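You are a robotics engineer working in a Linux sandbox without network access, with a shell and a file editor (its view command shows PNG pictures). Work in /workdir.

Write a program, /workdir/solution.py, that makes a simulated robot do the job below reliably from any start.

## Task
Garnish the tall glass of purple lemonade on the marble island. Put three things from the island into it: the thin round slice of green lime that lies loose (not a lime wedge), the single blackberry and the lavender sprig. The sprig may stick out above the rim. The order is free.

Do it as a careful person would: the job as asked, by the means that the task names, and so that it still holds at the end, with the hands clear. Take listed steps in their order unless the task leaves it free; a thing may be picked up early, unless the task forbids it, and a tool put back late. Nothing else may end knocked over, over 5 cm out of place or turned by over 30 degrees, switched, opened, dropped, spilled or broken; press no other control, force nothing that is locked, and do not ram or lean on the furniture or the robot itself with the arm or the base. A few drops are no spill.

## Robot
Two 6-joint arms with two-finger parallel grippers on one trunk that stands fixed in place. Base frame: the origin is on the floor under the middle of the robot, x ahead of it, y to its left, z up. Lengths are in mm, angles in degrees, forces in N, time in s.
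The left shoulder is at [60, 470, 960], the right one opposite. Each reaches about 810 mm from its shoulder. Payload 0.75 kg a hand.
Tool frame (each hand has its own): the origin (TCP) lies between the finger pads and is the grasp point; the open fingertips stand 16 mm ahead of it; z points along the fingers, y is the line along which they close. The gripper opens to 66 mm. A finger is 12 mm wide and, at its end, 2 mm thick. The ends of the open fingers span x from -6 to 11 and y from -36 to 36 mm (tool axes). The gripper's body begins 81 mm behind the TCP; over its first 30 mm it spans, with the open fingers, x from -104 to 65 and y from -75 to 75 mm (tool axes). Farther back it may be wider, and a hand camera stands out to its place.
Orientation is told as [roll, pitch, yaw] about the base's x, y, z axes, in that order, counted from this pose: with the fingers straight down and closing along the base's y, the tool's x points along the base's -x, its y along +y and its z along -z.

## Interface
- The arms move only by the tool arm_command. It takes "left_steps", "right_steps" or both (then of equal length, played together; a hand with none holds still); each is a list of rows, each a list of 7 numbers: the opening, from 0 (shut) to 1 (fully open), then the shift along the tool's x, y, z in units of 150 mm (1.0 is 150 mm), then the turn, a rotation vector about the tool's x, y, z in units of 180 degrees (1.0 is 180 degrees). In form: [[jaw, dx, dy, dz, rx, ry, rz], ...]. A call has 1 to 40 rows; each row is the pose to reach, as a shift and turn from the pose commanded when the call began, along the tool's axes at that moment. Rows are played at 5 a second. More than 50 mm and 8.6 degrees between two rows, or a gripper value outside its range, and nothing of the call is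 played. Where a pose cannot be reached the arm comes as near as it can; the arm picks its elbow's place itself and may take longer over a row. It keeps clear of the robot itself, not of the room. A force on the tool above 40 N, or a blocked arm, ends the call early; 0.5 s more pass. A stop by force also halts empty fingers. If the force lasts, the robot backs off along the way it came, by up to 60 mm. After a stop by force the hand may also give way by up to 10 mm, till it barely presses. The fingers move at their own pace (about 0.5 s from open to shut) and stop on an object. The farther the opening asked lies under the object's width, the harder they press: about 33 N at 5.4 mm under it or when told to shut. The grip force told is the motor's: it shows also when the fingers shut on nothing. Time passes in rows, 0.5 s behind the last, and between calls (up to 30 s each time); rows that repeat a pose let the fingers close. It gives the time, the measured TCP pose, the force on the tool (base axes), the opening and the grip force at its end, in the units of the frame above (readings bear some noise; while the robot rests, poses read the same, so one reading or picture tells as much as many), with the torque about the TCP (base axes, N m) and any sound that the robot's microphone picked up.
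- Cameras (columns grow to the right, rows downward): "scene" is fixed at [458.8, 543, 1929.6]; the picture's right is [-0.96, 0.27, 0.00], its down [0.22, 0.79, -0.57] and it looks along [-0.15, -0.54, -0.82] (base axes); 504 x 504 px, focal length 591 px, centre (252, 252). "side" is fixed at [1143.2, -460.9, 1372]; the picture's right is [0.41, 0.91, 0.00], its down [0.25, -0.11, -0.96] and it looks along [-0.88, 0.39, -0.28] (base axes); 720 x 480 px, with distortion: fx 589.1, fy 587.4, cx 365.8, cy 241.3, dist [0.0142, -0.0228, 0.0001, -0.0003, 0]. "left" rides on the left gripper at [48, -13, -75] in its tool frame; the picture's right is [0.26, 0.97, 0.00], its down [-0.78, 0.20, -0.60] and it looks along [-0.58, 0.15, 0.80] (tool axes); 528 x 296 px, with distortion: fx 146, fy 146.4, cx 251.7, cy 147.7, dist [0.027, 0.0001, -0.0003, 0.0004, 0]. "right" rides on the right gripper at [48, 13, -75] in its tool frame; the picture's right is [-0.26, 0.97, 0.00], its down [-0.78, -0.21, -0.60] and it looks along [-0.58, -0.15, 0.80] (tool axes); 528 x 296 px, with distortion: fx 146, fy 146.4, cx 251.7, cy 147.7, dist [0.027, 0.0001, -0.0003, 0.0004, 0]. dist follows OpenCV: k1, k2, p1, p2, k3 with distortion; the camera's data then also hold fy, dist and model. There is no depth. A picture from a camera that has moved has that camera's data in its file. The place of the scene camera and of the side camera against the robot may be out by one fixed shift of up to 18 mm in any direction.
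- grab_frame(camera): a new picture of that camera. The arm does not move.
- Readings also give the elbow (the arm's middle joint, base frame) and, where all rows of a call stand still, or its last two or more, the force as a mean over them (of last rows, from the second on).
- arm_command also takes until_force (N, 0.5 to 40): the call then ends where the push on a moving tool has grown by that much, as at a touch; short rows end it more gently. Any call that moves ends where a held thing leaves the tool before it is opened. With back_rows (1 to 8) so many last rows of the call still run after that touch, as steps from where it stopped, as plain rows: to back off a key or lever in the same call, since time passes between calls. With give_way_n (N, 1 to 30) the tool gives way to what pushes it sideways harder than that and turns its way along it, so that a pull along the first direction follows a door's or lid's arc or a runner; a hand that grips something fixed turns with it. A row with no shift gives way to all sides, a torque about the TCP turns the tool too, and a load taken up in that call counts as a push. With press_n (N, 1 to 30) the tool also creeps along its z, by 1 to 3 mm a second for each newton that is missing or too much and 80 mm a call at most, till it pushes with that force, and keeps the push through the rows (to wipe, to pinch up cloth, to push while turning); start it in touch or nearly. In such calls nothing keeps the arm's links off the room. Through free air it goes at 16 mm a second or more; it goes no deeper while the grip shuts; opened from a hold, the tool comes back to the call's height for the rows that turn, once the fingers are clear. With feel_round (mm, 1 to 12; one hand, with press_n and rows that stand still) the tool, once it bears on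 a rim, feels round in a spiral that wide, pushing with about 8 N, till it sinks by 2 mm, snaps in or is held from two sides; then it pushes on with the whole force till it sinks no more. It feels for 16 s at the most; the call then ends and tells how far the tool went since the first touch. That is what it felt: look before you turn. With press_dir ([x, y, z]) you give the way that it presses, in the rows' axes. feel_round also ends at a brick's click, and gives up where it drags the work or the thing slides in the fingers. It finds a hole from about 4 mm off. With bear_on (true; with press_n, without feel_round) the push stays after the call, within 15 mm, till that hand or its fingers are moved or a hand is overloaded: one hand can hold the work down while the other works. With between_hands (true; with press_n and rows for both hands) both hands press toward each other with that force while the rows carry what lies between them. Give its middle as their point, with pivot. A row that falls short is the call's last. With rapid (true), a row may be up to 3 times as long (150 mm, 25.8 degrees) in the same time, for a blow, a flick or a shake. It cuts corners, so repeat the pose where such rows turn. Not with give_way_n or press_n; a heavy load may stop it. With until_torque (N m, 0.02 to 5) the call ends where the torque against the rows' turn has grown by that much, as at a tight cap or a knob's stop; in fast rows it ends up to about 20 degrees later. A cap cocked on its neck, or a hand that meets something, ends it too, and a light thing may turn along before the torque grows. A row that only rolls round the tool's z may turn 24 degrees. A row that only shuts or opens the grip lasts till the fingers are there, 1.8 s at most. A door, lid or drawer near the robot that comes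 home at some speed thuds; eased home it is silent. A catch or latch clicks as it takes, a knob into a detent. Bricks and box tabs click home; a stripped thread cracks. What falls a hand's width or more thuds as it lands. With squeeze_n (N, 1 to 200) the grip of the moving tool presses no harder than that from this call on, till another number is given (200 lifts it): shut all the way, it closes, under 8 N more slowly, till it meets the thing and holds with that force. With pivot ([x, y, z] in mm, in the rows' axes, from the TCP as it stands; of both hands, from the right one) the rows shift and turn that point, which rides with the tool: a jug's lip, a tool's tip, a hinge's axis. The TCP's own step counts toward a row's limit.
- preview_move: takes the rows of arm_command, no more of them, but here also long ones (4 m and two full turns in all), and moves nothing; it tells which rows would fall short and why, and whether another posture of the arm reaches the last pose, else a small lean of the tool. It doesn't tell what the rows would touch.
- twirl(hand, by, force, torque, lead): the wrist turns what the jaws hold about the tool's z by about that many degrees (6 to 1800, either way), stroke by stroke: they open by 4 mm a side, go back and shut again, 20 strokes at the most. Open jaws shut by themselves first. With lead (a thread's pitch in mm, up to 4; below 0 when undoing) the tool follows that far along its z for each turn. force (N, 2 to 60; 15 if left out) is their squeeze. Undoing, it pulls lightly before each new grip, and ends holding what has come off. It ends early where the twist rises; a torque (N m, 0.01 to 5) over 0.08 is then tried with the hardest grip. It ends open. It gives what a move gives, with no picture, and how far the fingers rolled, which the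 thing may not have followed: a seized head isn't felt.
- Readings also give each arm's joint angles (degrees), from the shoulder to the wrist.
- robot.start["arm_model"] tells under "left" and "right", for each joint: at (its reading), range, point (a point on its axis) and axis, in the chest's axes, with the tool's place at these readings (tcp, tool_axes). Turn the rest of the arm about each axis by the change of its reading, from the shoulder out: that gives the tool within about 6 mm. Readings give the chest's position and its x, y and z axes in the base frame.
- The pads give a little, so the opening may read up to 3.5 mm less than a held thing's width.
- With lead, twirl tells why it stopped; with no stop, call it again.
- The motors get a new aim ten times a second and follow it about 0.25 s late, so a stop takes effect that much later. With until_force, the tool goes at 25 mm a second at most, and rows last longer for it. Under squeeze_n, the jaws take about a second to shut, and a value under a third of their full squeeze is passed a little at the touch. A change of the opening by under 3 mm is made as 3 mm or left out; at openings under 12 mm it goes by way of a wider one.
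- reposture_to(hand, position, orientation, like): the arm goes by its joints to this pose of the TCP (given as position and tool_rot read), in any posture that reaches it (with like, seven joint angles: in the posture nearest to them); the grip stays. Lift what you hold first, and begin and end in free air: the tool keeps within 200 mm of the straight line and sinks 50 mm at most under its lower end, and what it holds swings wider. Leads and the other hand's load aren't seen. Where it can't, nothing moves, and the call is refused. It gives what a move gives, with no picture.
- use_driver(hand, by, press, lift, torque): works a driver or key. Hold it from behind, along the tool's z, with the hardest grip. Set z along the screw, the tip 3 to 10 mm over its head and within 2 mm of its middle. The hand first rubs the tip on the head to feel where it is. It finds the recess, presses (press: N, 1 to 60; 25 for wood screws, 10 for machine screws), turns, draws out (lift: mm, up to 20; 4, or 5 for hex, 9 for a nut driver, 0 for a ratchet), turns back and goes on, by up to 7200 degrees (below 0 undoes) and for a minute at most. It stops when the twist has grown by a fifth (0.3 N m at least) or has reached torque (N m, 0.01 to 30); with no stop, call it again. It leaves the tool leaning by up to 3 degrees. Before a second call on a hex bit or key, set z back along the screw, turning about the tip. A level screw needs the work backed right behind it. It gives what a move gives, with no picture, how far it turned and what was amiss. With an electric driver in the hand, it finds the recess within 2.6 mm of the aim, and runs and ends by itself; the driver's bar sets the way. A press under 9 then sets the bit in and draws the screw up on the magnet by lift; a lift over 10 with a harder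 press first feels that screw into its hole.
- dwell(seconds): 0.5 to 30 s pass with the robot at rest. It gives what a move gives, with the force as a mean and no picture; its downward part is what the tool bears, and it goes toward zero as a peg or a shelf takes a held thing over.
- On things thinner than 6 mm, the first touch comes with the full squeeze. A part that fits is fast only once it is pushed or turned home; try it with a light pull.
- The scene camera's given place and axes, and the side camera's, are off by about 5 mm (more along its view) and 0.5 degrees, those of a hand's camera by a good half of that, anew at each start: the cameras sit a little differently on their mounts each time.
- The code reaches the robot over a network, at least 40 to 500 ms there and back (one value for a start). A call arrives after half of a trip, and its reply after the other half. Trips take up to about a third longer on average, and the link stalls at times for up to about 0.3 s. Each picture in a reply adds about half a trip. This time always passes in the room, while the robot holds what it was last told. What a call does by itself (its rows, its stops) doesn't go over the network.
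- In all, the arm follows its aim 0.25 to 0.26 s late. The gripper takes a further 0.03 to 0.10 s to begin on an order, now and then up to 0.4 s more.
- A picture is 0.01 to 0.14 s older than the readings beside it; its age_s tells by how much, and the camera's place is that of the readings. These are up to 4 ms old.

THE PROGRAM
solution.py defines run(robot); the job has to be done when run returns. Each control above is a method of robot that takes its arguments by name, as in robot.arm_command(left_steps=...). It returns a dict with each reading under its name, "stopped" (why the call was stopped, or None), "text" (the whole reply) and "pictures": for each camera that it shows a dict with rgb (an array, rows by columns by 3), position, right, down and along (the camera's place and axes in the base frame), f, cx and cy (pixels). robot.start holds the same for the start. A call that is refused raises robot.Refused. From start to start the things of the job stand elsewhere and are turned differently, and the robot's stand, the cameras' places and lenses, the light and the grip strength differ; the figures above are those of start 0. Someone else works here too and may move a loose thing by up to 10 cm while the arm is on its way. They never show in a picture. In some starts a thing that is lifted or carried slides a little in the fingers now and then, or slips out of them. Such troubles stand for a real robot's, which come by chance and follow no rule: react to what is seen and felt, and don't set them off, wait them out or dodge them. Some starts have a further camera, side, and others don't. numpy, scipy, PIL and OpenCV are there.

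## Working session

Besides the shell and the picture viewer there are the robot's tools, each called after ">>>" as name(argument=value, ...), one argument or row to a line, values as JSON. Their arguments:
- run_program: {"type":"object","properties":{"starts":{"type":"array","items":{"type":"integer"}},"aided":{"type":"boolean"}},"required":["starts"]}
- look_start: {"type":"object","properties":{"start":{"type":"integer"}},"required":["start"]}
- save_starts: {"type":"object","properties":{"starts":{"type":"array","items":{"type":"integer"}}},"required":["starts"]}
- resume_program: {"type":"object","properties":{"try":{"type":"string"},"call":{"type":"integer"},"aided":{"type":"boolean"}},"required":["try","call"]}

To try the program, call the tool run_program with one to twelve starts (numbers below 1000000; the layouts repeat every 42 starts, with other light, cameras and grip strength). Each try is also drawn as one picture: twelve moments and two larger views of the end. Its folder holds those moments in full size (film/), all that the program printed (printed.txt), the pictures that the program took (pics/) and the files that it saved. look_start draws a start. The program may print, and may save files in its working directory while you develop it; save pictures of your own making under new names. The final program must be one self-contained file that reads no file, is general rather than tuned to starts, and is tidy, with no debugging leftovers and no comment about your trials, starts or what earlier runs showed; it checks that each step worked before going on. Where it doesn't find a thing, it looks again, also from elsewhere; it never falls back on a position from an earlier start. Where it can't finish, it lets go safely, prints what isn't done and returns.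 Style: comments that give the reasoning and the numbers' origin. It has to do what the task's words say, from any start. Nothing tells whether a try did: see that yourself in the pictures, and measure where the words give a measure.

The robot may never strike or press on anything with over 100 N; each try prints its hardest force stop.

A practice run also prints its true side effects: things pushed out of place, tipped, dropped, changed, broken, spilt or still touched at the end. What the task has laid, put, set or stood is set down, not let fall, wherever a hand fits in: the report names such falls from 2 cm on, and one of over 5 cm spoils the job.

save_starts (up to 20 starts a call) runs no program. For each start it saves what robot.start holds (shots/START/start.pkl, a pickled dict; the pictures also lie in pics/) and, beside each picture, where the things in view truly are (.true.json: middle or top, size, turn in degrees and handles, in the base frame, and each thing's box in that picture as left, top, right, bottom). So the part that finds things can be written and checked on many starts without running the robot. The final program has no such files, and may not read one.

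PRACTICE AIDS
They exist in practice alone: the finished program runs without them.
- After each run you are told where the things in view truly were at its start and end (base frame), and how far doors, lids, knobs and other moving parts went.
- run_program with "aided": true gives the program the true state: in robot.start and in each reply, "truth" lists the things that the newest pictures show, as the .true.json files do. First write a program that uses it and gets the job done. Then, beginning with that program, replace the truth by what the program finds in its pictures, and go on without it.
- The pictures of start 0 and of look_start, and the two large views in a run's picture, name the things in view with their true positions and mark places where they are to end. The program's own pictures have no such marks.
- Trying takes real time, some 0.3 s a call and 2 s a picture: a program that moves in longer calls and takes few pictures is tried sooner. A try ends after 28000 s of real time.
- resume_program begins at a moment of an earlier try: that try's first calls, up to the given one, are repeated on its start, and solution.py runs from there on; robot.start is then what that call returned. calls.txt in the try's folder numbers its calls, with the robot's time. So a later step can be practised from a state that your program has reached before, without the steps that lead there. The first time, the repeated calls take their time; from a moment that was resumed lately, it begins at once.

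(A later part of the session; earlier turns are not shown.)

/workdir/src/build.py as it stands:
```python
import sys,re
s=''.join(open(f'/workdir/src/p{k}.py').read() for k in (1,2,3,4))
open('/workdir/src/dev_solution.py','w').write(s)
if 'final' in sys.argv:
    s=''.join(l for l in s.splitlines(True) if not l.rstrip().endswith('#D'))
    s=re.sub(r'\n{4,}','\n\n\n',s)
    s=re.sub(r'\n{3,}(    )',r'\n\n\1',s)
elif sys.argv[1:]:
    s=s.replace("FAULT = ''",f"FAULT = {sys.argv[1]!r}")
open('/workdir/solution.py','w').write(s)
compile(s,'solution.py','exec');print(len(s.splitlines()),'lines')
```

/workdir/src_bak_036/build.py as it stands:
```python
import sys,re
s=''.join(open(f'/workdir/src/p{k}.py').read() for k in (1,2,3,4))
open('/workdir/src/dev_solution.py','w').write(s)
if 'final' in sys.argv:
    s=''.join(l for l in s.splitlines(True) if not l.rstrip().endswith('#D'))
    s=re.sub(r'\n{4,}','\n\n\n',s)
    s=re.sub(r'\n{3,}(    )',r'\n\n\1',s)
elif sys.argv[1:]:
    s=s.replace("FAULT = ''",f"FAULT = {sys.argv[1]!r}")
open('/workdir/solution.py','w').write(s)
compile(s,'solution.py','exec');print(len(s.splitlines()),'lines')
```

```bash
cd /workdir/src; python3 build.py final; cd ..; awk 'length>120' solution.py | wc -l; python3 -m pyflakes solution.py 2>&1 | head; grep -n -i "dbg\|LOG\|FAULT\|truth\|pickle\|time\.\|open(\|trial\|start [0-9]\|run_" solution.py; sed -n '/^# The job/,/def choose_grip/p' solution.py
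```

```text
1383 lines
0
python3.13: No module named pyflakes
407:    around = cv2.morphologyEx(light * seen, cv2.MORPH_CLOSE, np.ones((41, 41), np.uint8))
447:    violet = cv2.morphologyEx(violet, cv2.MORPH_CLOSE, np.ones((7, 7), np.uint8))
457:        quality = np.exp(-(np.log(length / (HEAD + 12 * lengthwise)) / np.hypot(.6, .7 * lengthwise)) ** 2
458:                         - (np.log(breadth / (12 * np.hypot(1, crosswise))) / .8) ** 2)
688:        return max(tracks, key=lambda t: t.weight, default=None)
851:        self.dice = np.random.default_rng(0)
# The job
# ---------------------------------------------------------------------------------------------

# Where the left hand surveys from (TCP; heading, pitch, roll); the right hand mirrors it. Between
# them the poses show all of the island's front several times, turn every joint widely, so that its
# offset shows, and keep the hand 20 mm or more above the tallest things there.
SURVEY = [((370, 400, 1170), (10, -10, -40)), ((450, 200, 1230), (10, -10, -40)),
          ((260, 300, 1140), (50, -20, -20)), ((370, 100, 1150), (50, -20, -20)),
          ((260, 100, 1200), (-10, 40, -20)), ((340, 140, 1160), (0, 20, 0)),
          ((450, 260, 1150), (-100, -20, 10)), ((290, 420, 1180), (-110, -20, 30))]
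SURVEY_POSTURES = [inverse('left', np.array(position, float), aim(*angles)) for position, angles in SURVEY]
NAMES = {'berry': 'the blackberry', 'lime': 'the lime slice', 'sprig': 'the lavender sprig', 'glass': 'the glass'}
# The berry goes first, so that it cannot come to lie on the slice, and the sprig last, as it stands
# in the way of the fingers.
ORDER = 'berry', 'lime', 'sprig'
# The opening on the way down leaves 9 mm or more on each side of the thing.
OPENING = {'berry': 44., 'lime': 58., 'sprig': 36.}
# The openings that tell a sound grip: the thing's width, less up to 3.5 mm that the pads give.
HELD_WIDTH = {'berry': (16, 25), 'lime': (33, 41), 'sprig': (5, 16)}
# How far below the thing's point the fingertips go. For the thin slice that is onto the marble.
GRIP_DEPTH = {'berry': 7., 'lime': 5.5, 'sprig': 8.}
# The fingertips are 11 mm wide, and their middle lies this far along the tool's x.
TIP_MIDDLE = 3.5
# A thing is given up after so many failed steps.
PATIENCE = 10


class Load:
    """A thing in a hand: the pose it was taken at, and where it is in the tool frame."""

    def __init__(self, kind, source, middle, tip=None):
        self.kind, self.source, self.middle, self.tip = kind, source, middle, tip

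    @property
    def stem_base(self):
        return self.middle + [np.sign(self.tip[X]) * HEAD / 2, 0, 0]

    @property
    def shape(self):
        if self.tip is None:
            return np.array([[*self.middle, 20 if self.kind == 'lime' else 12]])
        # The leaves stand 15 mm off the stem, and its tip is not known better than that.
        return np.c_[np.linspace(self.middle, self.tip, 7), np.linspace(10, 22, 7)]


def lowest_fingertip(axes, width):
    """The height of the fingertips' lowest corner over the TCP."""
    corners = np.array([(x, y, 16) for x in (-2, 9) for y in (-width / 2 - 1, width / 2 + 1)])
    return (axes[..., Z, :] @ corners.T).min(-1)


def grip_point(kind, centre, axes, width):
    """The TCP that has the thing's centre midway between the fingertips, at the right depth."""
    floor = centre[Z] - GRIP_DEPTH[kind]
    if centre[Z] > TABLE:
        floor = max(floor, TABLE - .5)
    height = floor - lowest_fingertip(axes, width)
    # Of a slanting fingertip only the lower corner gets well down the side of the thin slice.
    across = TIP_MIDDLE - 5.5 * axes[..., Z, X] * (kind == 'lime')
    along = (centre[Z] - height - across * axes[..., Z, X]) / axes[..., Z, Z]
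    return centre - across[..., None] * axes[..., X] - along[..., None] * axes[..., Z]


def strain(q):
    """How awkward postures are, in mm of clearance: near a joint's end, or with a twisted wrist."""
    room = np.minimum(q - LOWEST, HIGHEST - q).min(-1)
    return np.maximum(15 - room, 0) + .02 * np.abs(q[..., 3]) + .01 * np.abs(q[..., 5])


class Job:
    def __init__(self, robot):
        self.world = World(robot)
        self.troubles = Setback, robot.Refused
        self.dice = np.random.default_rng(0)
        self.last_seen, self.tried = {}, []
        self.worker, self.released, self.failures, self.surveys = None, False, 0, 0

    # ----- Moving -----

    def travel(self, arm, goal):
        """Go to joint angles by the best of many routes: the straight one, and detours by two
        points that are mostly lifted off it."""
        start, count = arm.q, 100
        if np.abs(goal - start).max() < .5:
            return
        # Where an end lies nearer to something than 20 mm, the route cannot do better.
        needed = min(20, *self.world.clearance(arm, np.array([start, goal]))) - 3
        for spread in (1, 2, 3):
            share = np.abs([0, 1] - .5 * self.dice.random((count, 2)) ** 2)
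            p, axes, _ = forward(arm.side, start + share[..., None] * (goal - start))
            detour = self.dice.normal((0, 0, 70), (40, 40, 50), (count, 2, 3)) * self.dice.random((count, 1, 1))
            vias = inverse(arm.side, p + spread * detour, axes)
            vias = np.concatenate([[np.linspace(start, goal, 4)[1:3]], vias[reachable(vias).all(1)]])
            stops = np.concatenate([np.tile(start, (len(vias), 1, 1)), vias, np.tile(goal, (len(vias), 1, 1))], 1)
            paths = np.concatenate([np.linspace(stops[:, k], stops[:, k + 1], 14, axis=1) for k in range(3)], 1)
            gaps = self.world.clearance(arm, paths)
            p = forward(arm.side, paths)[0]
            steps = norm(np.diff(p, axis=1)) + 2 * np.abs(np.diff(paths, axis=1)).max(-1)
            # A mm of the way counts for more where it runs close to something, and where a thing that
            # slipped would miss the island, whose edge lies 130 mm before the glass.
            risk = (np.maximum(40 - gaps, 0) / 10) ** 2
            if arm.load:
                risk += np.maximum(self.world.island[X] - 90 - p[..., X], 0) / 10
            cost = np.where(gaps.min(1) > needed, (steps * (1 + risk[:, 1:])).sum(1), np.inf)
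            if np.isfinite(cost.min()):
                return arm.swing(*stops[cost.argmin(), 1:])
        raise Setback(f'the {arm.side} arm has no free route')

    def settle(self, arm, p, axes, step):
        """Go straight to a pose, and again while friction leaves the TCP over 2 mm off it. If that
        brings it no nearer, something is in the way, and going on would only press on it."""
        for _ in range(3):
            before = norm(arm.pose[0] - p)
            if before < 2:
                break
            arm.line(p, axes, step)
            if norm(arm.pose[0] - p) > before - .5:
                break

    # ----- Looking -----

    def face(self, arm, kind, point, earlier=(), distance=140):
        """Point a hand at a place from a free side, unlike the earlier headings; gives the heading.
        The camera then sees the place just over the fingertips."""
        pitches = (0, 10, 20, 30, 40)
        if kind == 'glass':
            # From this flat and this far, the picture holds the glass's foot and a sprig above its rim.
            point, distance, pitches = np.r_[point[:2], 1015], 195, (45, 50, 55)
        heading, pitch = combinations(np.arange(-180, 180, 10), pitches)
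        axes = aim(heading, pitch)
        q = inverse(arm.side, point - distance * axes[..., Z], axes)
        heading, axes, q = (a[reachable(q)] for a in (heading, axes, q))
        if not len(q):
            raise NoView(f'the {arm.side} hand cannot look at {NAMES[kind]}')
        gap = self.world.clearance(arm, q, FULL_OPENING)
        # After a failure chance has a say, so that the same misleading view does not come up again.
        score = np.minimum(gap, 45) - 3 * strain(q) + self.dice.normal(0, min(3 * self.failures, 12), len(q))
        if earlier:
            score += np.abs((heading[:, None] - earlier + 180) % 360 - 180).min(1).clip(0, 65)
        if kind != 'glass':
            camera = point + axes @ [48, 0, -75 - distance]
            score -= 100 * (self.world.glass_gap(np.linspace(point, camera, 15)).min(0) < 15)
        k = np.where(gap > 15, score, -np.inf).argmax()
        if gap[k] <= 15:
            raise NoView(f'the {arm.side} hand has no room to look at {NAMES[kind]}')
        self.travel(arm, q[k])
        if arm.jaw < 1:
            arm.grip(FULL_OPENING)
        return heading[k]

    def free_arm(self, point):
        """The empty hand that is nearest to a place; after failures, one about as near may have a
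        turn. A second empty hand makes way for it."""
        arm, *idle = sorted((a for a in self.world.arms if not a.load), key=lambda a: norm(point - SHOULDER[a.side])
                            + self.dice.normal(0, 40 * min(self.failures, 2)))
        for other in idle:
            self.travel(other, PARKED)
        return arm

    def spot(self, arm, track):
        """Take a picture; gives its sighting of the track, if that is a good one. If it shows the
        thing well at another place instead, the thing has been moved, and the track is dropped."""
        view = self.world.look(arm)
        good = [s for s in self.world.sightings if s.view is view and s.kind == track.kind and s.quality > .45]
        for sighting in good:
            if sighting in track.sightings:
                return sighting
        if any(s.quality > .7 and s.miss(track.point) < 130 for s in good):
            self.world.drop(track)
        return None

    def inspect(self, track, arm=None):
        """Whether the thing is really there. Glare may hide it, so up to three sides are tried.
        The sprig has to show from two, as it takes two to tell how its head lies."""
        arm, headings, wanted = arm or self.free_arm(track.point), [], 1 + (track.kind == 'sprig')
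        while track.there and len(headings) < 3:
            try:
                headings.append(self.face(arm, track.kind, track.point, headings))
            except NoView:
                break
            wanted -= self.spot(arm, track) is not None
            if not wanted:
                return True
        self.world.drop(track)
        return False

    def survey(self):
        """The first look round. No place is known yet, so the hands go straight from pose to pose."""
        for arm in self.world.arms:
            for q in SURVEY_POSTURES:
                arm.swing(q)
                self.world.collect(self.world.picture(arm))
            arm.swing(PARKED)

    def survey_again(self):
        """The same round with the empty hands, now by routes that keep clear of what is known."""
        empty = [arm for arm in self.world.arms if not arm.load]
        for arm in empty:
            self.travel(arm, PARKED)
        for arm in empty:
            for q in SURVEY_POSTURES:
                if self.world.clearance(arm, q) > 10:
                    self.travel(arm, q)
                    self.world.look(arm)
            self.travel(arm, PARKED)

    def search(self, kind):
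        """Look for a thing where it was last known to be, and failing that all over the island."""
        if kind in self.last_seen:
            point, headings = self.last_seen[kind], []
            arm = self.free_arm(point)
            for _ in range(3):
                headings.append(self.face(arm, kind, point, headings, distance=200))
                self.world.look(arm)
                if self.world.best(kind):
                    return
        # The survey's poses are always the same, so more than two would show nothing new.
        self.surveys += 1
        if self.surveys <= 2:
            self.survey_again()

    def locate(self, kind, arm=None):
        """The track of a thing that has just been seen from close by."""
        for _ in range(5):
            if self.world.best(kind) is None:
                self.search(kind)
            track = self.world.best(kind)
            if track is None:
                break
            if track.weight > 1:
                self.last_seen[kind] = track.point
            if self.inspect(track, arm):
                self.last_seen[kind] = track.point
                return track
        raise Setback(f'{NAMES[kind]} is not to be seen')

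    def lie_of_sprig(self, track):
        """The direction from the flower head toward the stem, and the stem's tip from the head."""
        nearest = sorted(track.sightings, key=lambda s: norm(s.view.place - track.point) / s.quality)[:5]
        # The head lies in one plane of sight for each view; where these leave it open, it lies level.
        planes = np.array([s.quality * s.view.axes @ s.plane for s in nearest] + [.15 * UP])
        axis = np.linalg.svd(planes)[2][-1]
        witnesses = [(s.view, green_lines(s.view), np.zeros(3), np.eye(3)) for s in nearest]
        # The near half of the stem decides the side: farther out, other green things come into play.
        ways = [(way, *trace_stem(witnesses, track.point + way * HEAD / 2, way)) for way in (axis, -axis)]
        way, tip, support, _ = max(ways, key=lambda w: w[2].mean())
        if support.mean() < .1:
            self.world.drop(track)
            raise Setback('the flower head has no stem')
        return way, tip - track.point

    # ----- Picking up -----

    def choose_grip(self, kind, centre, view, toward_stem=None):
```

```bash
cd /workdir; sed -n 1,22p solution.py; echo ...; sed -n '/def close_by_steps/,/def check_grip/p' solution.py; echo ...; sed -n '/def recover/,$p' solution.py; python3 - <<'E'
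import ast,collections,re
s=open('/workdir/solution.py').read();t=ast.parse(s)
loads=collections.Counter(n.id for n in ast.walk(t) if isinstance(n,ast.Name) and isinstance(n.ctx,ast.Load))
attrs=collections.Counter(n.attr for n in ast.walk(t) if isinstance(n,ast.Attribute) and isinstance(n.ctx,ast.Load))
for n in ast.walk(t):
    if isinstance(n,ast.FunctionDef):
        if not loads[n.name] and not attrs[n.name]: print('unused def',n.name)
        st={m.id for m in ast.walk(n) if isinstance(m,ast.Name) and isinstance(m.ctx,ast.Store)}|{a.arg for a in n.args.args}
        ld={m.id for m in ast.walk(n) if isinstance(m,ast.Name) and isinstance(m.ctx,ast.Load)}
        if st-ld-{'_','self'}: print(n.name,st-ld-{'_'})
    if isinstance(n,ast.Attribute) and isinstance(n.ctx,ast.Store) and not attrs[n.attr]: print('unused attr',n.attr)
for n in t.body:
    if isinstance(n,ast.Assign):
        for m in ast.walk(n.targets[0]):
            if isinstance(m,ast.Name) and not loads[m.id]: print('unused const',m.id)
E
```

```text
"""Garnish the tall glass of lemonade with the blackberry, the lime slice and the lavender sprig.

Both hand cameras first survey the island. The arms' readings are off by degrees, so the things'
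places and the arms' errors are fitted together to all that the cameras saw. Then one hand works
while the other watches the glass. Each thing is seen anew from close by before it is gripped,
and the glass before anything is lowered into it. A step that fails is repeated after a new look.

Lengths are in mm and angles in degrees, in the base frame unless a comment says otherwise.
"""
import cv2
import numpy as np
from scipy import ndimage
from scipy.optimize import least_squares
from scipy.spatial.transform import Rotation


class Setback(Exception):
    """A step did not work, so the job has to look again and repeat it."""


class NoView(Setback):
    """There is no pose from which a hand could look at a place."""
...
    def close_by_steps(self, arm):
        """Grip the berry, 21 to 28 mm wide as it happens to lie. It is too soft for the jolt with which
        a squeeze set by force touches, so it is held by the opening: 1 mm under its width gives 1 N.

        The jaws press on with 6 N for each mm that the opening asked lies under what they meet, and
        they go by 3 mm at least. So each round opens by 5 mm and asks twice for 2.2 mm less, which is
        made as 3 mm: that ends 1 mm narrower, without ever asking for less than before.
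        """
        arm.grip(34)
        for _ in range(13):
            arm.grip(arm.width - 2.2)
            if not arm.touches:
                arm.grip(arm.width - 2.2)
            if arm.force > 1.5:
                break
            arm.grip(arm.width + 5)

    def close_by_force(self, arm, widest):
        """Grip with 4 N, well under the 7 N that dent soft food. Fingertips that bear on the marble
        stall at so light a squeeze, so the arm eases up while they stay too wide."""
        height, last = arm.pose[0][Z], np.inf
        for _ in range(16):
            arm.grip(0, squeeze=4)
            if last - arm.width < .4:
                if arm.width < widest or arm.pose[0][Z] > height + 3:
                    break
                arm.nudge(2.5 * UP)
            last = arm.width

    def close(self, arm, kind):
        least, most = HELD_WIDTH[kind]
        arm.relax()
        if kind == 'berry':
            self.close_by_steps(arm)
        else:
            self.close_by_force(arm, most)
        if not (arm.holds() and least < arm.width < most):
            raise Setback(f'the fingers have not got hold of {NAMES[kind]}')

    def pick(self, kind):
        world = self.world
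        if world.glass is None:
            self.locate('glass')
        track = self.locate(kind)
        # It lies on the marble, so it is not in the glass, even if it was let go there.
        self.released = world.sprig_in_glass = False
        toward_stem, to_tip = self.lie_of_sprig(track) if kind == 'sprig' else (None, None)
        # The flower head is thickest toward its base.
        offset = 6 * toward_stem if kind == 'sprig' else 0
        centre = track.point
        arm, axes = self.choose_grip(kind, centre + offset, track.sightings[-1].view, toward_stem)
        self.worker, width = arm, OPENING[kind]
        self.travel(world.other(arm), PARKED)
        arm.grip(width)
        self.travel(arm, inverse(arm.side, grip_point(kind, centre + offset, axes, width) - 60 * axes[:, Z], axes))
        # The last picture is taken from so near that what is left of the arm's errors does not matter.
        seen = False
        for back in (22, 8):
            sighting = self.spot(arm, track)
            if not track.there:
                raise Setback(f'{NAMES[kind]} has been moved')
            if sighting:
                centre, seen = sighting.at_height(track.point[Z]), True
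            if seen or back > 10:
                arm.line(grip_point(kind, centre + offset, axes, width) - back * axes[:, Z], axes, 10)
        if not seen:
            raise Setback(f'{NAMES[kind]} does not show between the fingers')
        self.settle(arm, grip_point(kind, centre + offset, axes, width), axes, 3)
        if kind == 'sprig':
            # With the hand rolled, the upper finger only gets low enough once the two are closer.
            arm.grip(20)
            self.settle(arm, grip_point(kind, centre + offset, axes, 20), axes, 3)
        world.forget(kind)
        self.close(arm, kind)
        p, axes = arm.pose
        middle = (centre - p) @ axes * [1, 0, 1]
        arm.load = Load(kind, (p, axes), middle, None if to_tip is None else middle + to_tip @ axes)

    # ----- Putting into the glass -----

    def check_grip(self, arm):
...
    def recover(self):
        """After a failed step: see whether the hand still holds its thing, and get it clear."""
        arm = self.worker
        if arm is None:
            return
        if arm.load:
            if arm.holds():
                return
            # It has fallen, either into the glass or onto the marble under the hand.
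            p = arm.pose[0]
            self.released = norm((p - self.world.glass)[:2]) < 45
            self.world.sprig_in_glass = self.released and arm.load.kind == 'sprig'
            self.last_seen[arm.load.kind] = np.r_[p[:2], TABLE + 10]
            arm.load = None
        if arm.pose[0][Z] < TABLE + 50:
            arm.grip(max(arm.width + 10, 30))
        self.withdraw(arm)

    def put_back(self, arm):
        p, axes = arm.load.source
        self.withdraw(arm)
        self.travel(arm, inverse(arm.side, p - 60 * axes[:, Z], axes))
        arm.line(p + 2 * UP, axes, 5)
        arm.grip(OPENING[arm.load.kind])
        arm.load = None
        self.withdraw(arm)

    def garnish(self, kind):
        """Put one thing into the glass; gives whether that worked."""
        self.worker, self.released, self.failures, self.surveys, self.tried = None, False, 0, 0, []
        troubled, fruitless = False, 0
        while self.failures < PATIENCE:
            try:
                if troubled:
                    self.recover()
                    troubled = False
                    # If a thing will not go in with one grip, it may with another.
                    fruitless = fruitless + 1 if self.worker and self.worker.load else 0
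                    if fruitless > 2:
                        self.put_back(self.worker)
                        fruitless = 0
                if self.released:
                    if self.is_in_glass(kind):
                        self.world.wanted.remove(kind)
                        return True
                    print(f'Trying again: {NAMES[kind]} is not seen to be in the glass.')
                    self.failures += 1
                if self.worker is None or not self.worker.load:
                    self.pick(kind)
                self.deliver(self.worker)
            except self.troubles as trouble:
                print(f'Trying again: {trouble}.')
                troubled = True
                self.failures += 1
        return False

    def give_up(self):
        """Lay down what the hand still holds, and get it clear."""
        self.recover()
        if self.worker and self.worker.load:
            self.put_back(self.worker)

    def attempt(self, step, *arguments):
        """Whether a step worked; a failure is only reported."""
        try:
            step(*arguments)
        except self.troubles as trouble:
            print(f'A step has failed: {trouble}.')
            return False
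        return True


def run(robot):
    job = Job(robot)
    job.attempt(job.survey)
    job.world.calibrate()
    for kind in ORDER:
        # The other things are still put in, provided that both hands are free for it.
        if not job.garnish(kind) and not any(job.attempt(job.give_up) for _ in range(3)):
            break
    for arm in job.world.arms:
        job.attempt(job.travel, arm, PARKED)
    missing = [NAMES[kind] for kind in ORDER if kind in job.world.wanted]
    print(f'Not in the glass: {", ".join(missing)}.' if missing else 'All three things are in the glass.')
unused def __init__
unused def __init__
unused def __init__
unused def __init__
unused def __init__
unused def __init__
unused def __init__
```

>>> run_program(
  starts=[40,41,12,78,79,80,81,1009,2345,5150,77777,314159],
  aided=false,
)

```text
start 40: the program ran to its end; ended at 355 s after 205 calls; force stops 0; side effects: none; picture: runs/038_start40/film.png
truly, at the start (base frame, mm): lime slice middle [524.0, 163.0, 919.0], turned -4.0 degrees; tall cocktail glass middle [496.0, 28.0, 994.0], turned 90.0 degrees; blackberry middle [422.0, 257.0, 927.0], turned 113.0 degrees; lavender sprig middle [436.0, -182.0, 927.0], turned -111.0 degrees; large shaker tin middle [415.0, 488.0, 1003.0], turned 90.0 degrees; small glass jug middle [488.0, 604.0, 948.0], turned 90.0 degrees; copper teapot handle middle [693.0, -448.0, 1091.0], turned to -0.0 degrees (shut -124.0, open 124.0); small shaker tin middle [646.0, 563.0, 977.0], turned 90.0 degrees; small glass lid middle [693.0, -448.0, 1046.0], turned 90.0 degrees; ribbed glass teapot middle [683.0, -432.0, 975.0], turned 123.0 degrees; sugar syrup cup middle [691.0, 406.0, 965.0], turned 90.0 degrees
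truly, at the end (base frame, mm): lime slice middle [494.0, 14.0, 1045.0], turned -9.0 degrees; tall cocktail glass middle [496.0, 28.0, 994.0], turned 90.0 degrees; blackberry middle [507.0, 14.0, 943.0], turned 65.0 degrees; lavender sprig middle [501.0, 14.0, 1033.0], turned 60.0 degrees; large shaker tin middle [415.0, 488.0, 1003.0], turned 90.0 degrees; copper teapot handle middle [693.0, -448.0, 1091.0], turned to -0.0 degrees (shut -124.0, open 124.0)
truly, parts that move: copper teapot handle turns from -124 (shut) to 124 (open) degrees: -0 at the start, -0 to -0 on the way, -0 at the end; island linen drawer slides from 0 (shut) to 400 (open) mm: 0 at the start, 0 to 0 on the way, 0 at the end
All three things are in the glass.

start 41: the program ran to its end; ended at 350 s after 197 calls; force stops 0; side effects: none; picture: runs/038_start41/film.png
truly, at the start (base frame, mm): lime slice middle [468.0, 328.0, 919.0], turned 62.0 degrees; tall cocktail glass middle [446.0, 78.0, 994.0], turned 90.0 degrees; blackberry middle [412.0, 316.0, 927.0], turned 110.0 degrees; lavender sprig middle [422.0, -165.0, 927.0], turned 26.0 degrees; large shaker tin middle [365.0, 538.0, 1003.0], turned 90.0 degrees; small glass jug middle [438.0, 654.0, 948.0], turned 90.0 degrees; copper teapot handle middle [643.0, -398.0, 1091.0], turned to -0.0 degrees (shut -124.0, open 124.0); small glass lid middle [643.0, -398.0, 1046.0], turned 90.0 degrees; small shaker tin middle [596.0, 613.0, 977.0], turned 90.0 degrees; sugar syrup cup middle [641.0, 456.0, 965.0], turned 90.0 degrees; ribbed glass teapot middle [633.0, -382.0, 975.0], turned 123.0 degrees; ice cube middle [427.0, 88.0, 1041.0], turned -120.0 degrees; ice cube middle [458.0, 84.0,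 1038.0], turned 27.0 degrees; black napkin middle [578.0, 726.0, 917.0], its own corners [[671.0, 660.0, 916.0], [672.0, 666.0, 917.0], [664.0, 664.0, 918.0], [664.0, 666.0, 919.0]], 26% lying open
truly, at the end (base frame, mm): lime slice middle [456.0, 86.0, 1044.0], turned 27.0 degrees; tall cocktail glass middle [446.0, 78.0, 994.0], turned 90.0 degrees; blackberry middle [432.0, 72.0, 938.0], turned 80.0 degrees; lavender sprig middle [437.0, 55.0, 1032.0], turned 170.0 degrees; large shaker tin middle [365.0, 538.0, 1003.0], turned 90.0 degrees; small glass jug middle [438.0, 654.0, 948.0], turned 90.0 degrees; copper teapot handle middle [643.0, -398.0, 1091.0], turned to -0.0 degrees (shut -124.0, open 124.0); small shaker tin middle [596.0, 613.0, 977.0], turned 90.0 degrees; small glass lid middle [643.0, -398.0, 1046.0], turned 90.0 degrees; sugar syrup cup middle [641.0, 456.0, 965.0], turned 90.0 degrees; ice cube middle [428.0, 90.0, 1046.0], turned -127.0 degrees
truly, parts that move: copper teapot handle turns from -124 (shut) to 124 (open) degrees: -0 at the start, -0 to -0 on the way, -0 at the end; island linen drawer slides from 0 (shut) to 400 (open) mm: 0 at the start, 0 to 0 on the way, 0 at the end
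All three things are in the glass.

start 12: the simulator could not run this start; take another

start 78: the program ran to its end; ended at 393 s after 203 calls; force stops 0; side effects: none; picture: runs/038_start78/film.png
truly, at the start (base frame, mm): lime slice middle [325.0, 186.0, 919.0], turned 99.0 degrees; tall cocktail glass middle [396.0, 78.0, 994.0], turned 90.0 degrees; blackberry middle [375.0, 162.0, 927.0], turned 81.0 degrees; lavender sprig middle [355.0, -318.0, 927.0], turned -53.0 degrees; large shaker tin middle [315.0, 538.0, 1003.0], turned 90.0 degrees; small glass jug middle [388.0, 654.0, 948.0], turned 90.0 degrees; copper teapot handle middle [593.0, -398.0, 1091.0], turned to -0.0 degrees (shut -124.0, open 124.0); small glass lid middle [593.0, -398.0, 1046.0], turned 90.0 degrees; small shaker tin middle [546.0, 613.0, 977.0], turned 90.0 degrees; sugar syrup cup middle [591.0, 456.0, 965.0], turned 90.0 degrees; ribbed glass teapot middle [583.0, -382.0, 975.0], turned 123.0 degrees; ice cube middle [377.0, 88.0, 1041.0], turned -120.0 degrees; black napkin middle [528.0, 726.0, 917.0], its own corners [[621.0, 660.0, 916.0], [622.0, 666.0, 917.0], [614.0, 664.0, 918.0], [614.0, 666.0, 919.0]], 26% lying open; ice cube middle [408.0, 84.0, 1038.0], turned 27.0 degrees; wide glass lid middle [559.0, 716.0, 935.0], turned 90.0 degrees; amber glass middle [678.0, 384.0, 965.0], turned 90.0 degrees
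truly, at the end (base frame, mm): lime slice middle [388.0, 67.0, 1041.0], turned -165.0 degrees; tall cocktail glass middle [396.0, 78.0, 994.0], turned 90.0 degrees; blackberry middle [381.0, 84.0, 938.0], turned -152.0 degrees; lavender sprig middle [395.0, 55.0, 1033.0], turned 122.0 degrees; large shaker tin middle [315.0, 538.0, 1003.0], turned 90.0 degrees; copper teapot handle middle [593.0, -398.0, 1091.0], turned to -0.0 degrees (shut -124.0, open 124.0); small glass lid middle [593.0, -398.0, 1046.0], turned 90.0 degrees; ribbed glass teapot middle [583.0, -382.0, 975.0], turned 123.0 degrees; ice cube middle [377.0, 80.0, 1043.0], turned -98.0 degrees; ice cube middle [403.0, 93.0, 1032.0], turned -24.0 degrees
truly, parts that move: copper teapot handle turns from -124 (shut) to 124 (open) degrees: -0 at the start, -0 to -0 on the way, -0 at the end; island linen drawer slides from 0 (shut) to 400 (open) mm: 0 at the start, 0 to 0 on the way, 0 at the end
All three things are in the glass.

start 79: the program ran to its end; ended at 428 s after 208 calls; force stops 0; side effects: none; picture: runs/038_start79/film.png
truly, at the start (base frame, mm): lime slice middle [347.0, 221.0, 919.0], turned 131.0 degrees; tall cocktail glass middle [396.0, 78.0, 994.0], turned 90.0 degrees; blackberry middle [367.0, 157.0, 927.0], turned -111.0 degrees; lavender sprig middle [468.0, -170.0, 927.0], turned 100.0 degrees; large shaker tin middle [315.0, 538.0, 1003.0], turned 90.0 degrees; small glass jug middle [388.0, 654.0, 948.0], turned 90.0 degrees; copper teapot handle middle [593.0, -398.0, 1091.0], turned to -0.0 degrees (shut -124.0, open 124.0); small glass lid middle [593.0, -398.0, 1046.0], turned 90.0 degrees; small shaker tin middle [546.0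, 613.0, 977.0], turned 90.0 degrees; sugar syrup cup middle [591.0, 456.0, 965.0], turned 90.0 degrees; ribbed glass teapot middle [583.0, -382.0, 975.0], turned 123.0 degrees; black napkin middle [528.0, 726.0, 917.0], its own corners [[621.0, 660.0, 916.0], [622.0, 666.0, 917.0], [614.0, 664.0, 918.0], [614.0, 666.0, 919.0]], 26% lying open; ice cube middle [408.0, 84.0, 1038.0], turned 27.0 degrees; wide glass lid middle [559.0, 716.0, 935.0], turned 90.0 degrees; amber glass middle [678.0, 384.0, 965.0], turned 90.0 degrees; bamboo chopping board middle [637.0, 313.0, 926.0], turned 96.0 degrees
truly, at the end (base frame, mm): lime slice middle [408.0, 80.0, 1040.0], turned 116.0 degrees; tall cocktail glass middle [396.0, 78.0, 994.0], turned 90.0 degrees; blackberry middle [383.0, 72.0, 937.0], turned 37.0 degrees; lavender sprig middle [415.0, 104.0, 1031.0], turned 132.0 degrees; large shaker tin middle [315.0, 538.0, 1003.0], turned 90.0 degrees; copper teapot handle middle [593.0, -398.0, 1091.0], turned to -0.0 degrees (shut -124.0, open 124.0); small glass lid middle [593.0, -398.0, 1046.0], turned 90.0 degrees; ribbed glass teapot middle [583.0, -382.0, 975.0], turned 123.0 degrees
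truly, parts that move: copper teapot handle turns from -124 (shut) to 124 (open) degrees: -0 at the start, -0 to -0 on the way, -0 at the end; island linen drawer slides from 0 (shut) to 400 (open) mm: 0 at the start, 0 to 0 on the way, 0 at the end
All three things are in the glass.

start 80: the program ran to its end; ended at 380 s after 217 calls; force stops 0; side effects: none; picture: runs/038_start80/film.png
truly, at the start (base frame, mm): lime slice middle [518.0, 347.0, 919.0], turned -43.0 degrees; tall cocktail glass middle [496.0, 78.0, 994.0], turned 90.0 degrees; blackberry middle [415.0, 295.0, 927.0], turned -9.0 degrees; lavender sprig middle [499.0, -183.0, 927.0], turned 141.0 degrees; large shaker tin middle [415.0, 538.0, 1003.0], turned 90.0 degrees; small glass jug middle [488.0, 654.0, 948.0], turned 90.0 degrees; copper teapot handle middle [693.0, -398.0, 1091.0], turned to -0.0 degrees (shut -124.0, open 124.0); small glass lid middle [693.0, -398.0, 1046.0], turned 90.0 degrees; small shaker tin middle [646.0, 613.0, 977.0], turned 90.0 degrees; ice cube middle [477.0, 88.0, 1041.0], turned -120.0 degrees; sugar syrup cup middle [691.0, 456.0, 965.0], turned 90.0 degrees; ribbed glass teapot middle [683.0, -382.0, 975.0], turned 123.0 degrees
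truly, at the end (base frame, mm): lime slice middle [492.0, 66.0, 1040.0], turned -93.0 degrees; tall cocktail glass middle [496.0, 78.0, 994.0], turned 90.0 degrees; blackberry middle [487.0, 61.0, 939.0], turned -103.0 degrees; lavender sprig middle [513.0, 63.0, 1034.0], turned 167.0 degrees; large shaker tin middle [415.0, 538.0, 1003.0], turned 90.0 degrees; small glass jug middle [488.0, 654.0, 948.0], turned 90.0 degrees; copper teapot handle middle [693.0, -398.0, 1091.0], turned to -0.0 degrees (shut -124.0, open 124.0)
truly, parts that move: copper teapot handle turns from -124 (shut) to 124 (open) degrees: -0 at the start, -0 to -0 on the way, -0 at the end; island linen drawer slides from 0 (shut) to 400 (open) mm: 0 at the start, 0 to 0 on the way, 0 at the end
Trying again: the lime slice does not show between the fingers.
All three things are in the glass.

start 81: the program ran to its end; ended at 414 s after 200 calls; force stops 0; side effects: none; picture: runs/038_start81/film.png
truly, at the start (base frame, mm): lime slice middle [479.0, 194.0, 919.0], turned 175.0 degrees; tall cocktail glass middle [446.0, 78.0, 994.0], turned 90.0 degrees; blackberry middle [431.0, 268.0, 927.0], turned -124.0 degrees; lavender sprig middle [416.0, -330.0, 927.0], turned -98.0 degrees; large shaker tin middle [365.0, 538.0, 1003.0], turned 90.0 degrees; small glass jug middle [438.0, 654.0, 948.0], turned 90.0 degrees; copper teapot handle middle [643.0, -398.0, 1091.0], turned to -0.0 degrees (shut -124.0, open 124.0); small glass lid middle [643.0, -398.0, 1046.0], turned 90.0 degrees; small shaker tin middle [596.0, 613.0, 977.0], turned 90.0 degrees; sugar syrup cup middle [641.0, 456.0, 965.0], turned 90.0 degrees; ribbed glass teapot middle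 [633.0, -382.0, 975.0], turned 123.0 degrees; ice cube middle [427.0, 88.0, 1041.0], turned -120.0 degrees; ice cube middle [458.0, 84.0, 1038.0], turned 27.0 degrees; black napkin middle [578.0, 726.0, 917.0], its own corners [[671.0, 660.0, 916.0], [672.0, 666.0, 917.0], [664.0, 664.0, 918.0], [664.0, 666.0, 919.0]], 26% lying open
truly, at the end (base frame, mm): lime slice middle [450.0, 91.0, 1022.0], turned -141.0 degrees; tall cocktail glass middle [446.0, 78.0, 994.0], turned 90.0 degrees; blackberry middle [451.0, 66.0, 938.0], turned -173.0 degrees; lavender sprig middle [449.0, 69.0, 1033.0], turned 61.0 degrees; large shaker tin middle [365.0, 538.0, 1003.0], turned 90.0 degrees; copper teapot handle middle [643.0, -398.0, 1091.0], turned to -0.0 degrees (shut -124.0, open 124.0); small glass lid middle [643.0, -398.0, 1046.0], turned 90.0 degrees; sugar syrup cup middle [641.0, 456.0, 965.0], turned 90.0 degrees; ice cube middle [428.0, 89.0, 1046.0], turned -120.0 degrees; ribbed glass teapot middle [633.0, -382.0, 975.0], turned 123.0 degrees
truly, parts that move: copper teapot handle turns from -124 (shut) to 124 (open) degrees: -0 at the start, -0 to -0 on the way, -0 at the end; island linen drawer slides from 0 (shut) to 400 (open) mm: 0 at the start, 0 to 0 on the way, 0 at the end
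All three things are in the glass.

start 1009: the program ran to its end; ended at 357 s after 206 calls; force stops 0; side effects: none; picture: runs/038_start1009/film.png
truly, at the start (base frame, mm): lime slice middle [467.0, 266.0, 919.0], turned -56.0 degrees; tall cocktail glass middle [446.0, 28.0, 994.0], turned 90.0 degrees; blackberry middle [471.0, 129.0, 927.0], turned 52.0 degrees; lavender sprig middle [426.0, -176.0, 927.0], turned 105.0 degrees; large shaker tin middle [365.0, 488.0, 1003.0], turned 90.0 degrees; small glass jug middle [438.0, 604.0, 948.0], turned 90.0 degrees; copper teapot handle middle [643.0, -448.0, 1091.0], turned to -0.0 degrees (shut -124.0, open 124.0); small shaker tin middle [596.0, 563.0, 977.0], turned 90.0 degrees; small glass lid middle [643.0, -448.0, 1046.0], turned 90.0 degrees; ribbed glass teapot middle [633.0, -432.0, 975.0], turned 123.0 degrees; sugar syrup cup middle [641.0, 406.0, 965.0], turned 90.0 degrees; black napkin middle [578.0, 676.0, 917.0], its own corners [[671.0, 610.0, 916.0], [672.0, 616.0, 917.0], [664.0, 614.0, 918.0], [664.0, 616.0, 919.0]], 26% lying open; wide glass lid middle [609.0, 666.0, 935.0], turned 90.0 degrees; long bar spoon middle [607.0, 723.0, 921.0], turned -175.0 degrees
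truly, at the end (base frame, mm): lime slice middle [436.0, 25.0, 1038.0], turned -172.0 degrees; tall cocktail glass middle [446.0, 28.0, 994.0], turned 90.0 degrees; blackberry middle [448.0, 12.0, 938.0], turned -47.0 degrees; lavender sprig middle [464.0, 33.0, 1032.0], turned 106.0 degrees; large shaker tin middle [365.0, 488.0, 1003.0], turned 90.0 degrees; small glass jug middle [438.0, 604.0, 948.0], turned 90.0 degrees; copper teapot handle middle [643.0, -448.0, 1091.0], turned to -0.0 degrees (shut -124.0, open 124.0); small glass lid middle [643.0, -448.0, 1046.0], turned 90.0 degrees; sugar syrup cup middle [641.0, 406.0, 965.0], turned 90.0 degrees; ribbed glass teapot middle [633.0, -432.0, 975.0], turned 123.0 degrees
truly, parts that move: copper teapot handle turns from -124 (shut) to 124 (open) degrees: -0 at the start, -0 to -0 on the way, -0 at the end; island linen drawer slides from 0 (shut) to 400 (open) mm: 0 at the start, 0 to 0 on the way, 0 at the end
Trying again: the lime slice does not show between the fingers.
All three things are in the glass.

start 2345: the program ran to its end; ended at 409 s after 227 calls; force stops 0; side effects: none; picture: runs/038_start2345/film.png
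truly, at the start (base frame, mm): lime slice middle [365.0, 176.0, 919.0], turned 49.0 degrees; tall cocktail glass middle [446.0, 78.0, 994.0], turned 90.0 degrees; blackberry middle [428.0, 235.0, 927.0], turned -73.0 degrees; lavender sprig middle [473.0, -135.0, 927.0], turned 135.0 degrees; large shaker tin middle [365.0, 538.0, 1003.0], turned 90.0 degrees; small glass jug middle [438.0, 654.0, 948.0], turned 90.0 degrees; copper teapot handle middle [643.0, -398.0, 1091.0], turned to -0.0 degrees (shut -124.0, open 124.0); small glass lid middle [643.0, -398.0, 1046.0], turned 90.0 degrees; small shaker tin middle [596.0, 613.0, 977.0], turned 90.0 degrees; sugar syrup cup middle [641.0, 456.0, 965.0], turned 90.0 degrees; ribbed glass teapot middle [633.0, -382.0, 975.0], turned 123.0 degrees; ice cube middle [427.0, 88.0, 1041.0], turned -120.0 degrees; ice cube middle [458.0, 84.0, 1038.0], turned 27.0 degrees; black napkin middle [578.0, 726.0, 917.0], its own corners [[671.0, 660.0, 916.0], [672.0, 666.0, 917.0], [664.0, 664.0, 918.0], [664.0, 666.0, 919.0]], 26% lying open
truly, at the end (base frame, mm): lime slice middle [459.0, 80.0, 1039.0], turned 131.0 degrees; tall cocktail glass middle [446.0, 78.0, 994.0], turned 90.0 degrees; blackberry middle [439.0, 93.0, 938.0], turned 176.0 degrees; lavender sprig middle [457.0, 67.0, 1034.0], turned 154.0 degrees; large shaker tin middle [365.0, 538.0, 1003.0], turned 90.0 degrees; copper teapot handle middle [643.0, -398.0, 1091.0], turned to -0.0 degrees (shut -124.0, open 124.0); small glass lid middle [643.0, -398.0, 1046.0], turned 90.0 degrees; sugar syrup cup middle [641.0, 456.0, 965.0], turned 90.0 degrees; ice cube middle [429.0, 88.0, 1044.0], turned -120.0 degrees; ribbed glass teapot middle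 [633.0, -382.0, 975.0], turned 123.0 degrees; ice cube middle [458.0, 94.0, 1036.0], turned 117.0 degrees
truly, parts that move: copper teapot handle turns from -124 (shut) to 124 (open) degrees: -0 at the start, -0 to -0 on the way, -0 at the end; island linen drawer slides from 0 (shut) to 400 (open) mm: 0 at the start, 0 to 0 on the way, 0 at the end
Trying again: the glass does not show where it stood.
All three things are in the glass.

start 5150: the program ran to its end; ended at 441 s after 210 calls; force stops 0; side effects: none; picture: runs/038_start5150/film.png
truly, at the start (base frame, mm): lime slice middle [459.0, 110.0, 919.0], turned -105.0 degrees; tall cocktail glass middle [446.0, 28.0, 994.0], turned 90.0 degrees; blackberry middle [447.0, 321.0, 927.0], turned 130.0 degrees; lavender sprig middle [381.0, -233.0, 927.0], turned -115.0 degrees; large shaker tin middle [365.0, 488.0, 1003.0], turned 90.0 degrees; small glass jug middle [438.0, 604.0, 948.0], turned 90.0 degrees; copper teapot handle middle [643.0, -448.0, 1091.0], turned to -0.0 degrees (shut -124.0, open 124.0); small shaker tin middle [596.0, 563.0, 977.0], turned 90.0 degrees; small glass lid middle [643.0, -448.0, 1046.0], turned 90.0 degrees; ribbed glass teapot middle [633.0, -432.0, 975.0], turned 123.0 degrees; sugar syrup cup middle [641.0, 406.0, 965.0], turned 90.0 degrees; black napkin middle [578.0, 676.0, 917.0], its own corners [[671.0, 610.0, 916.0], [672.0, 616.0, 917.0], [664.0, 614.0, 918.0], [664.0, 616.0, 919.0]], 26% lying open; wide glass lid middle [609.0, 666.0, 935.0], turned 90.0 degrees; long bar spoon middle [607.0, 723.0, 921.0], turned -175.0 degrees
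truly, at the end (base frame, mm): lime slice middle [443.0, 28.0, 1022.0], turned -124.0 degrees; tall cocktail glass middle [446.0, 28.0, 994.0], turned 90.0 degrees; blackberry middle [461.0, 15.0, 938.0], turned -45.0 degrees; lavender sprig middle [437.0, 3.0, 1033.0], turned 115.0 degrees; large shaker tin middle [365.0, 488.0, 1003.0], turned 90.0 degrees; small glass jug middle [438.0, 604.0, 948.0], turned 90.0 degrees; copper teapot handle middle [643.0, -448.0, 1091.0], turned to -0.0 degrees (shut -124.0, open 124.0); small glass lid middle [643.0, -448.0, 1046.0], turned 90.0 degrees; small shaker tin middle [596.0, 563.0, 977.0], turned 90.0 degrees; ribbed glass teapot middle [633.0, -432.0, 975.0], turned 123.0 degrees
truly, parts that move: copper teapot handle turns from -124 (shut) to 124 (open) degrees: -0 at the start, -0 to -0 on the way, -0 at the end; island linen drawer slides from 0 (shut) to 400 (open) mm: 0 at the start, 0 to 0 on the way, 0 at the end
All three things are in the glass.

start 77777: the program ran to its end; ended at 405 s after 199 calls; force stops 0; side effects: none; picture: runs/038_start77777/film.png
truly, at the start (base frame, mm): lime slice middle [365.0, 176.0, 919.0], turned 49.0 degrees; tall cocktail glass middle [446.0, 78.0, 994.0], turned 90.0 degrees; blackberry middle [428.0, 235.0, 927.0], turned -73.0 degrees; lavender sprig middle [473.0, -135.0, 927.0], turned 135.0 degrees; large shaker tin middle [365.0, 538.0, 1003.0], turned 90.0 degrees; small glass jug middle [438.0, 654.0, 948.0], turned 90.0 degrees; copper teapot handle middle [643.0, -398.0, 1091.0], turned to -0.0 degrees (shut -124.0, open 124.0); small glass lid middle [643.0, -398.0, 1046.0], turned 90.0 degrees; small shaker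 tin middle [596.0, 613.0, 977.0], turned 90.0 degrees; sugar syrup cup middle [641.0, 456.0, 965.0], turned 90.0 degrees; ribbed glass teapot middle [633.0, -382.0, 975.0], turned 123.0 degrees; ice cube middle [427.0, 88.0, 1041.0], turned -120.0 degrees; ice cube middle [458.0, 84.0, 1038.0], turned 27.0 degrees; black napkin middle [578.0, 726.0, 917.0], its own corners [[671.0, 660.0, 916.0], [672.0, 666.0, 917.0], [664.0, 664.0, 918.0], [664.0, 666.0, 919.0]], 26% lying open
truly, at the end (base frame, mm): lime slice middle [451.0, 66.0, 1039.0], turned -26.0 degrees; tall cocktail glass middle [446.0, 78.0, 994.0], turned 90.0 degrees; blackberry middle [464.0, 77.0, 941.0], turned -110.0 degrees; lavender sprig middle [458.0, 69.0, 1034.0], turned 163.0 degrees; large shaker tin middle [365.0, 538.0, 1003.0], turned 90.0 degrees; copper teapot handle middle [643.0, -398.0, 1091.0], turned to -0.0 degrees (shut -124.0, open 124.0); small glass lid middle [643.0, -398.0, 1046.0], turned 90.0 degrees; sugar syrup cup middle [641.0, 456.0, 965.0], turned 90.0 degrees; ribbed glass teapot middle [633.0, -382.0, 975.0], turned 123.0 degrees; ice cube middle [431.0, 90.0, 1043.0], turned -129.0 degrees
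truly, parts that move: copper teapot handle turns from -124 (shut) to 124 (open) degrees: -0 at the start, -0 to -0 on the way, -0 at the end; island linen drawer slides from 0 (shut) to 400 (open) mm: 0 at the start, 0 to 0 on the way, 0 at the end
All three things are in the glass.

start 314159: the program ran to its end; ended at 380 s after 203 calls; force stops 0; side effects: none; picture: runs/038_start314159/film.png
truly, at the start (base frame, mm): lime slice middle [468.0, 328.0, 919.0], turned 62.0 degrees; tall cocktail glass middle [446.0, 78.0, 994.0], turned 90.0 degrees; blackberry middle [412.0, 316.0, 927.0], turned 110.0 degrees; lavender sprig middle [422.0, -165.0, 927.0], turned 26.0 degrees; large shaker tin middle [365.0, 538.0, 1003.0], turned 90.0 degrees; small glass jug middle [438.0, 654.0, 948.0], turned 90.0 degrees; copper teapot handle middle [643.0, -398.0, 1091.0], turned to -0.0 degrees (shut -124.0, open 124.0); small glass lid middle [643.0, -398.0, 1046.0], turned 90.0 degrees; small shaker tin middle [596.0, 613.0, 977.0], turned 90.0 degrees; sugar syrup cup middle [641.0, 456.0, 965.0], turned 90.0 degrees; ribbed glass teapot middle [633.0, -382.0, 975.0], turned 123.0 degrees; ice cube middle [427.0, 88.0, 1041.0], turned -120.0 degrees; ice cube middle [458.0, 83.0, 1038.0], turned 27.0 degrees; black napkin middle [578.0, 726.0, 917.0], its own corners [[671.0, 660.0, 916.0], [672.0, 666.0, 917.0], [664.0, 664.0, 918.0], [664.0, 666.0, 919.0]], 26% lying open
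truly, at the end (base frame, mm): lime slice middle [459.0, 81.0, 1045.0], turned -16.0 degrees; tall cocktail glass middle [446.0, 78.0, 994.0], turned 90.0 degrees; blackberry middle [452.0, 62.0, 938.0], turned -31.0 degrees; lavender sprig middle [436.0, 55.0, 1031.0], turned 164.0 degrees; large shaker tin middle [365.0, 538.0, 1003.0], turned 90.0 degrees; small glass jug middle [438.0, 654.0, 948.0], turned 90.0 degrees; copper teapot handle middle [643.0, -398.0, 1091.0], turned to -0.0 degrees (shut -124.0, open 124.0); small shaker tin middle [596.0, 613.0, 977.0], turned 90.0 degrees; small glass lid middle [643.0, -398.0, 1046.0], turned 90.0 degrees; ice cube middle [434.0, 94.0, 1046.0], turned -141.0 degrees; sugar syrup cup middle [641.0, 456.0, 965.0], turned 90.0 degrees
truly, parts that move: copper teapot handle turns from -124 (shut) to 124 (open) degrees: -0 at the start, -0 to -0 on the way, -0 at the end; island linen drawer slides from 0 (shut) to 400 (open) mm: 0 at the start, 0 to 0 on the way, 0 at the end
Trying again: the lime slice does not show between the fingers.
All three things are in the glass.
```

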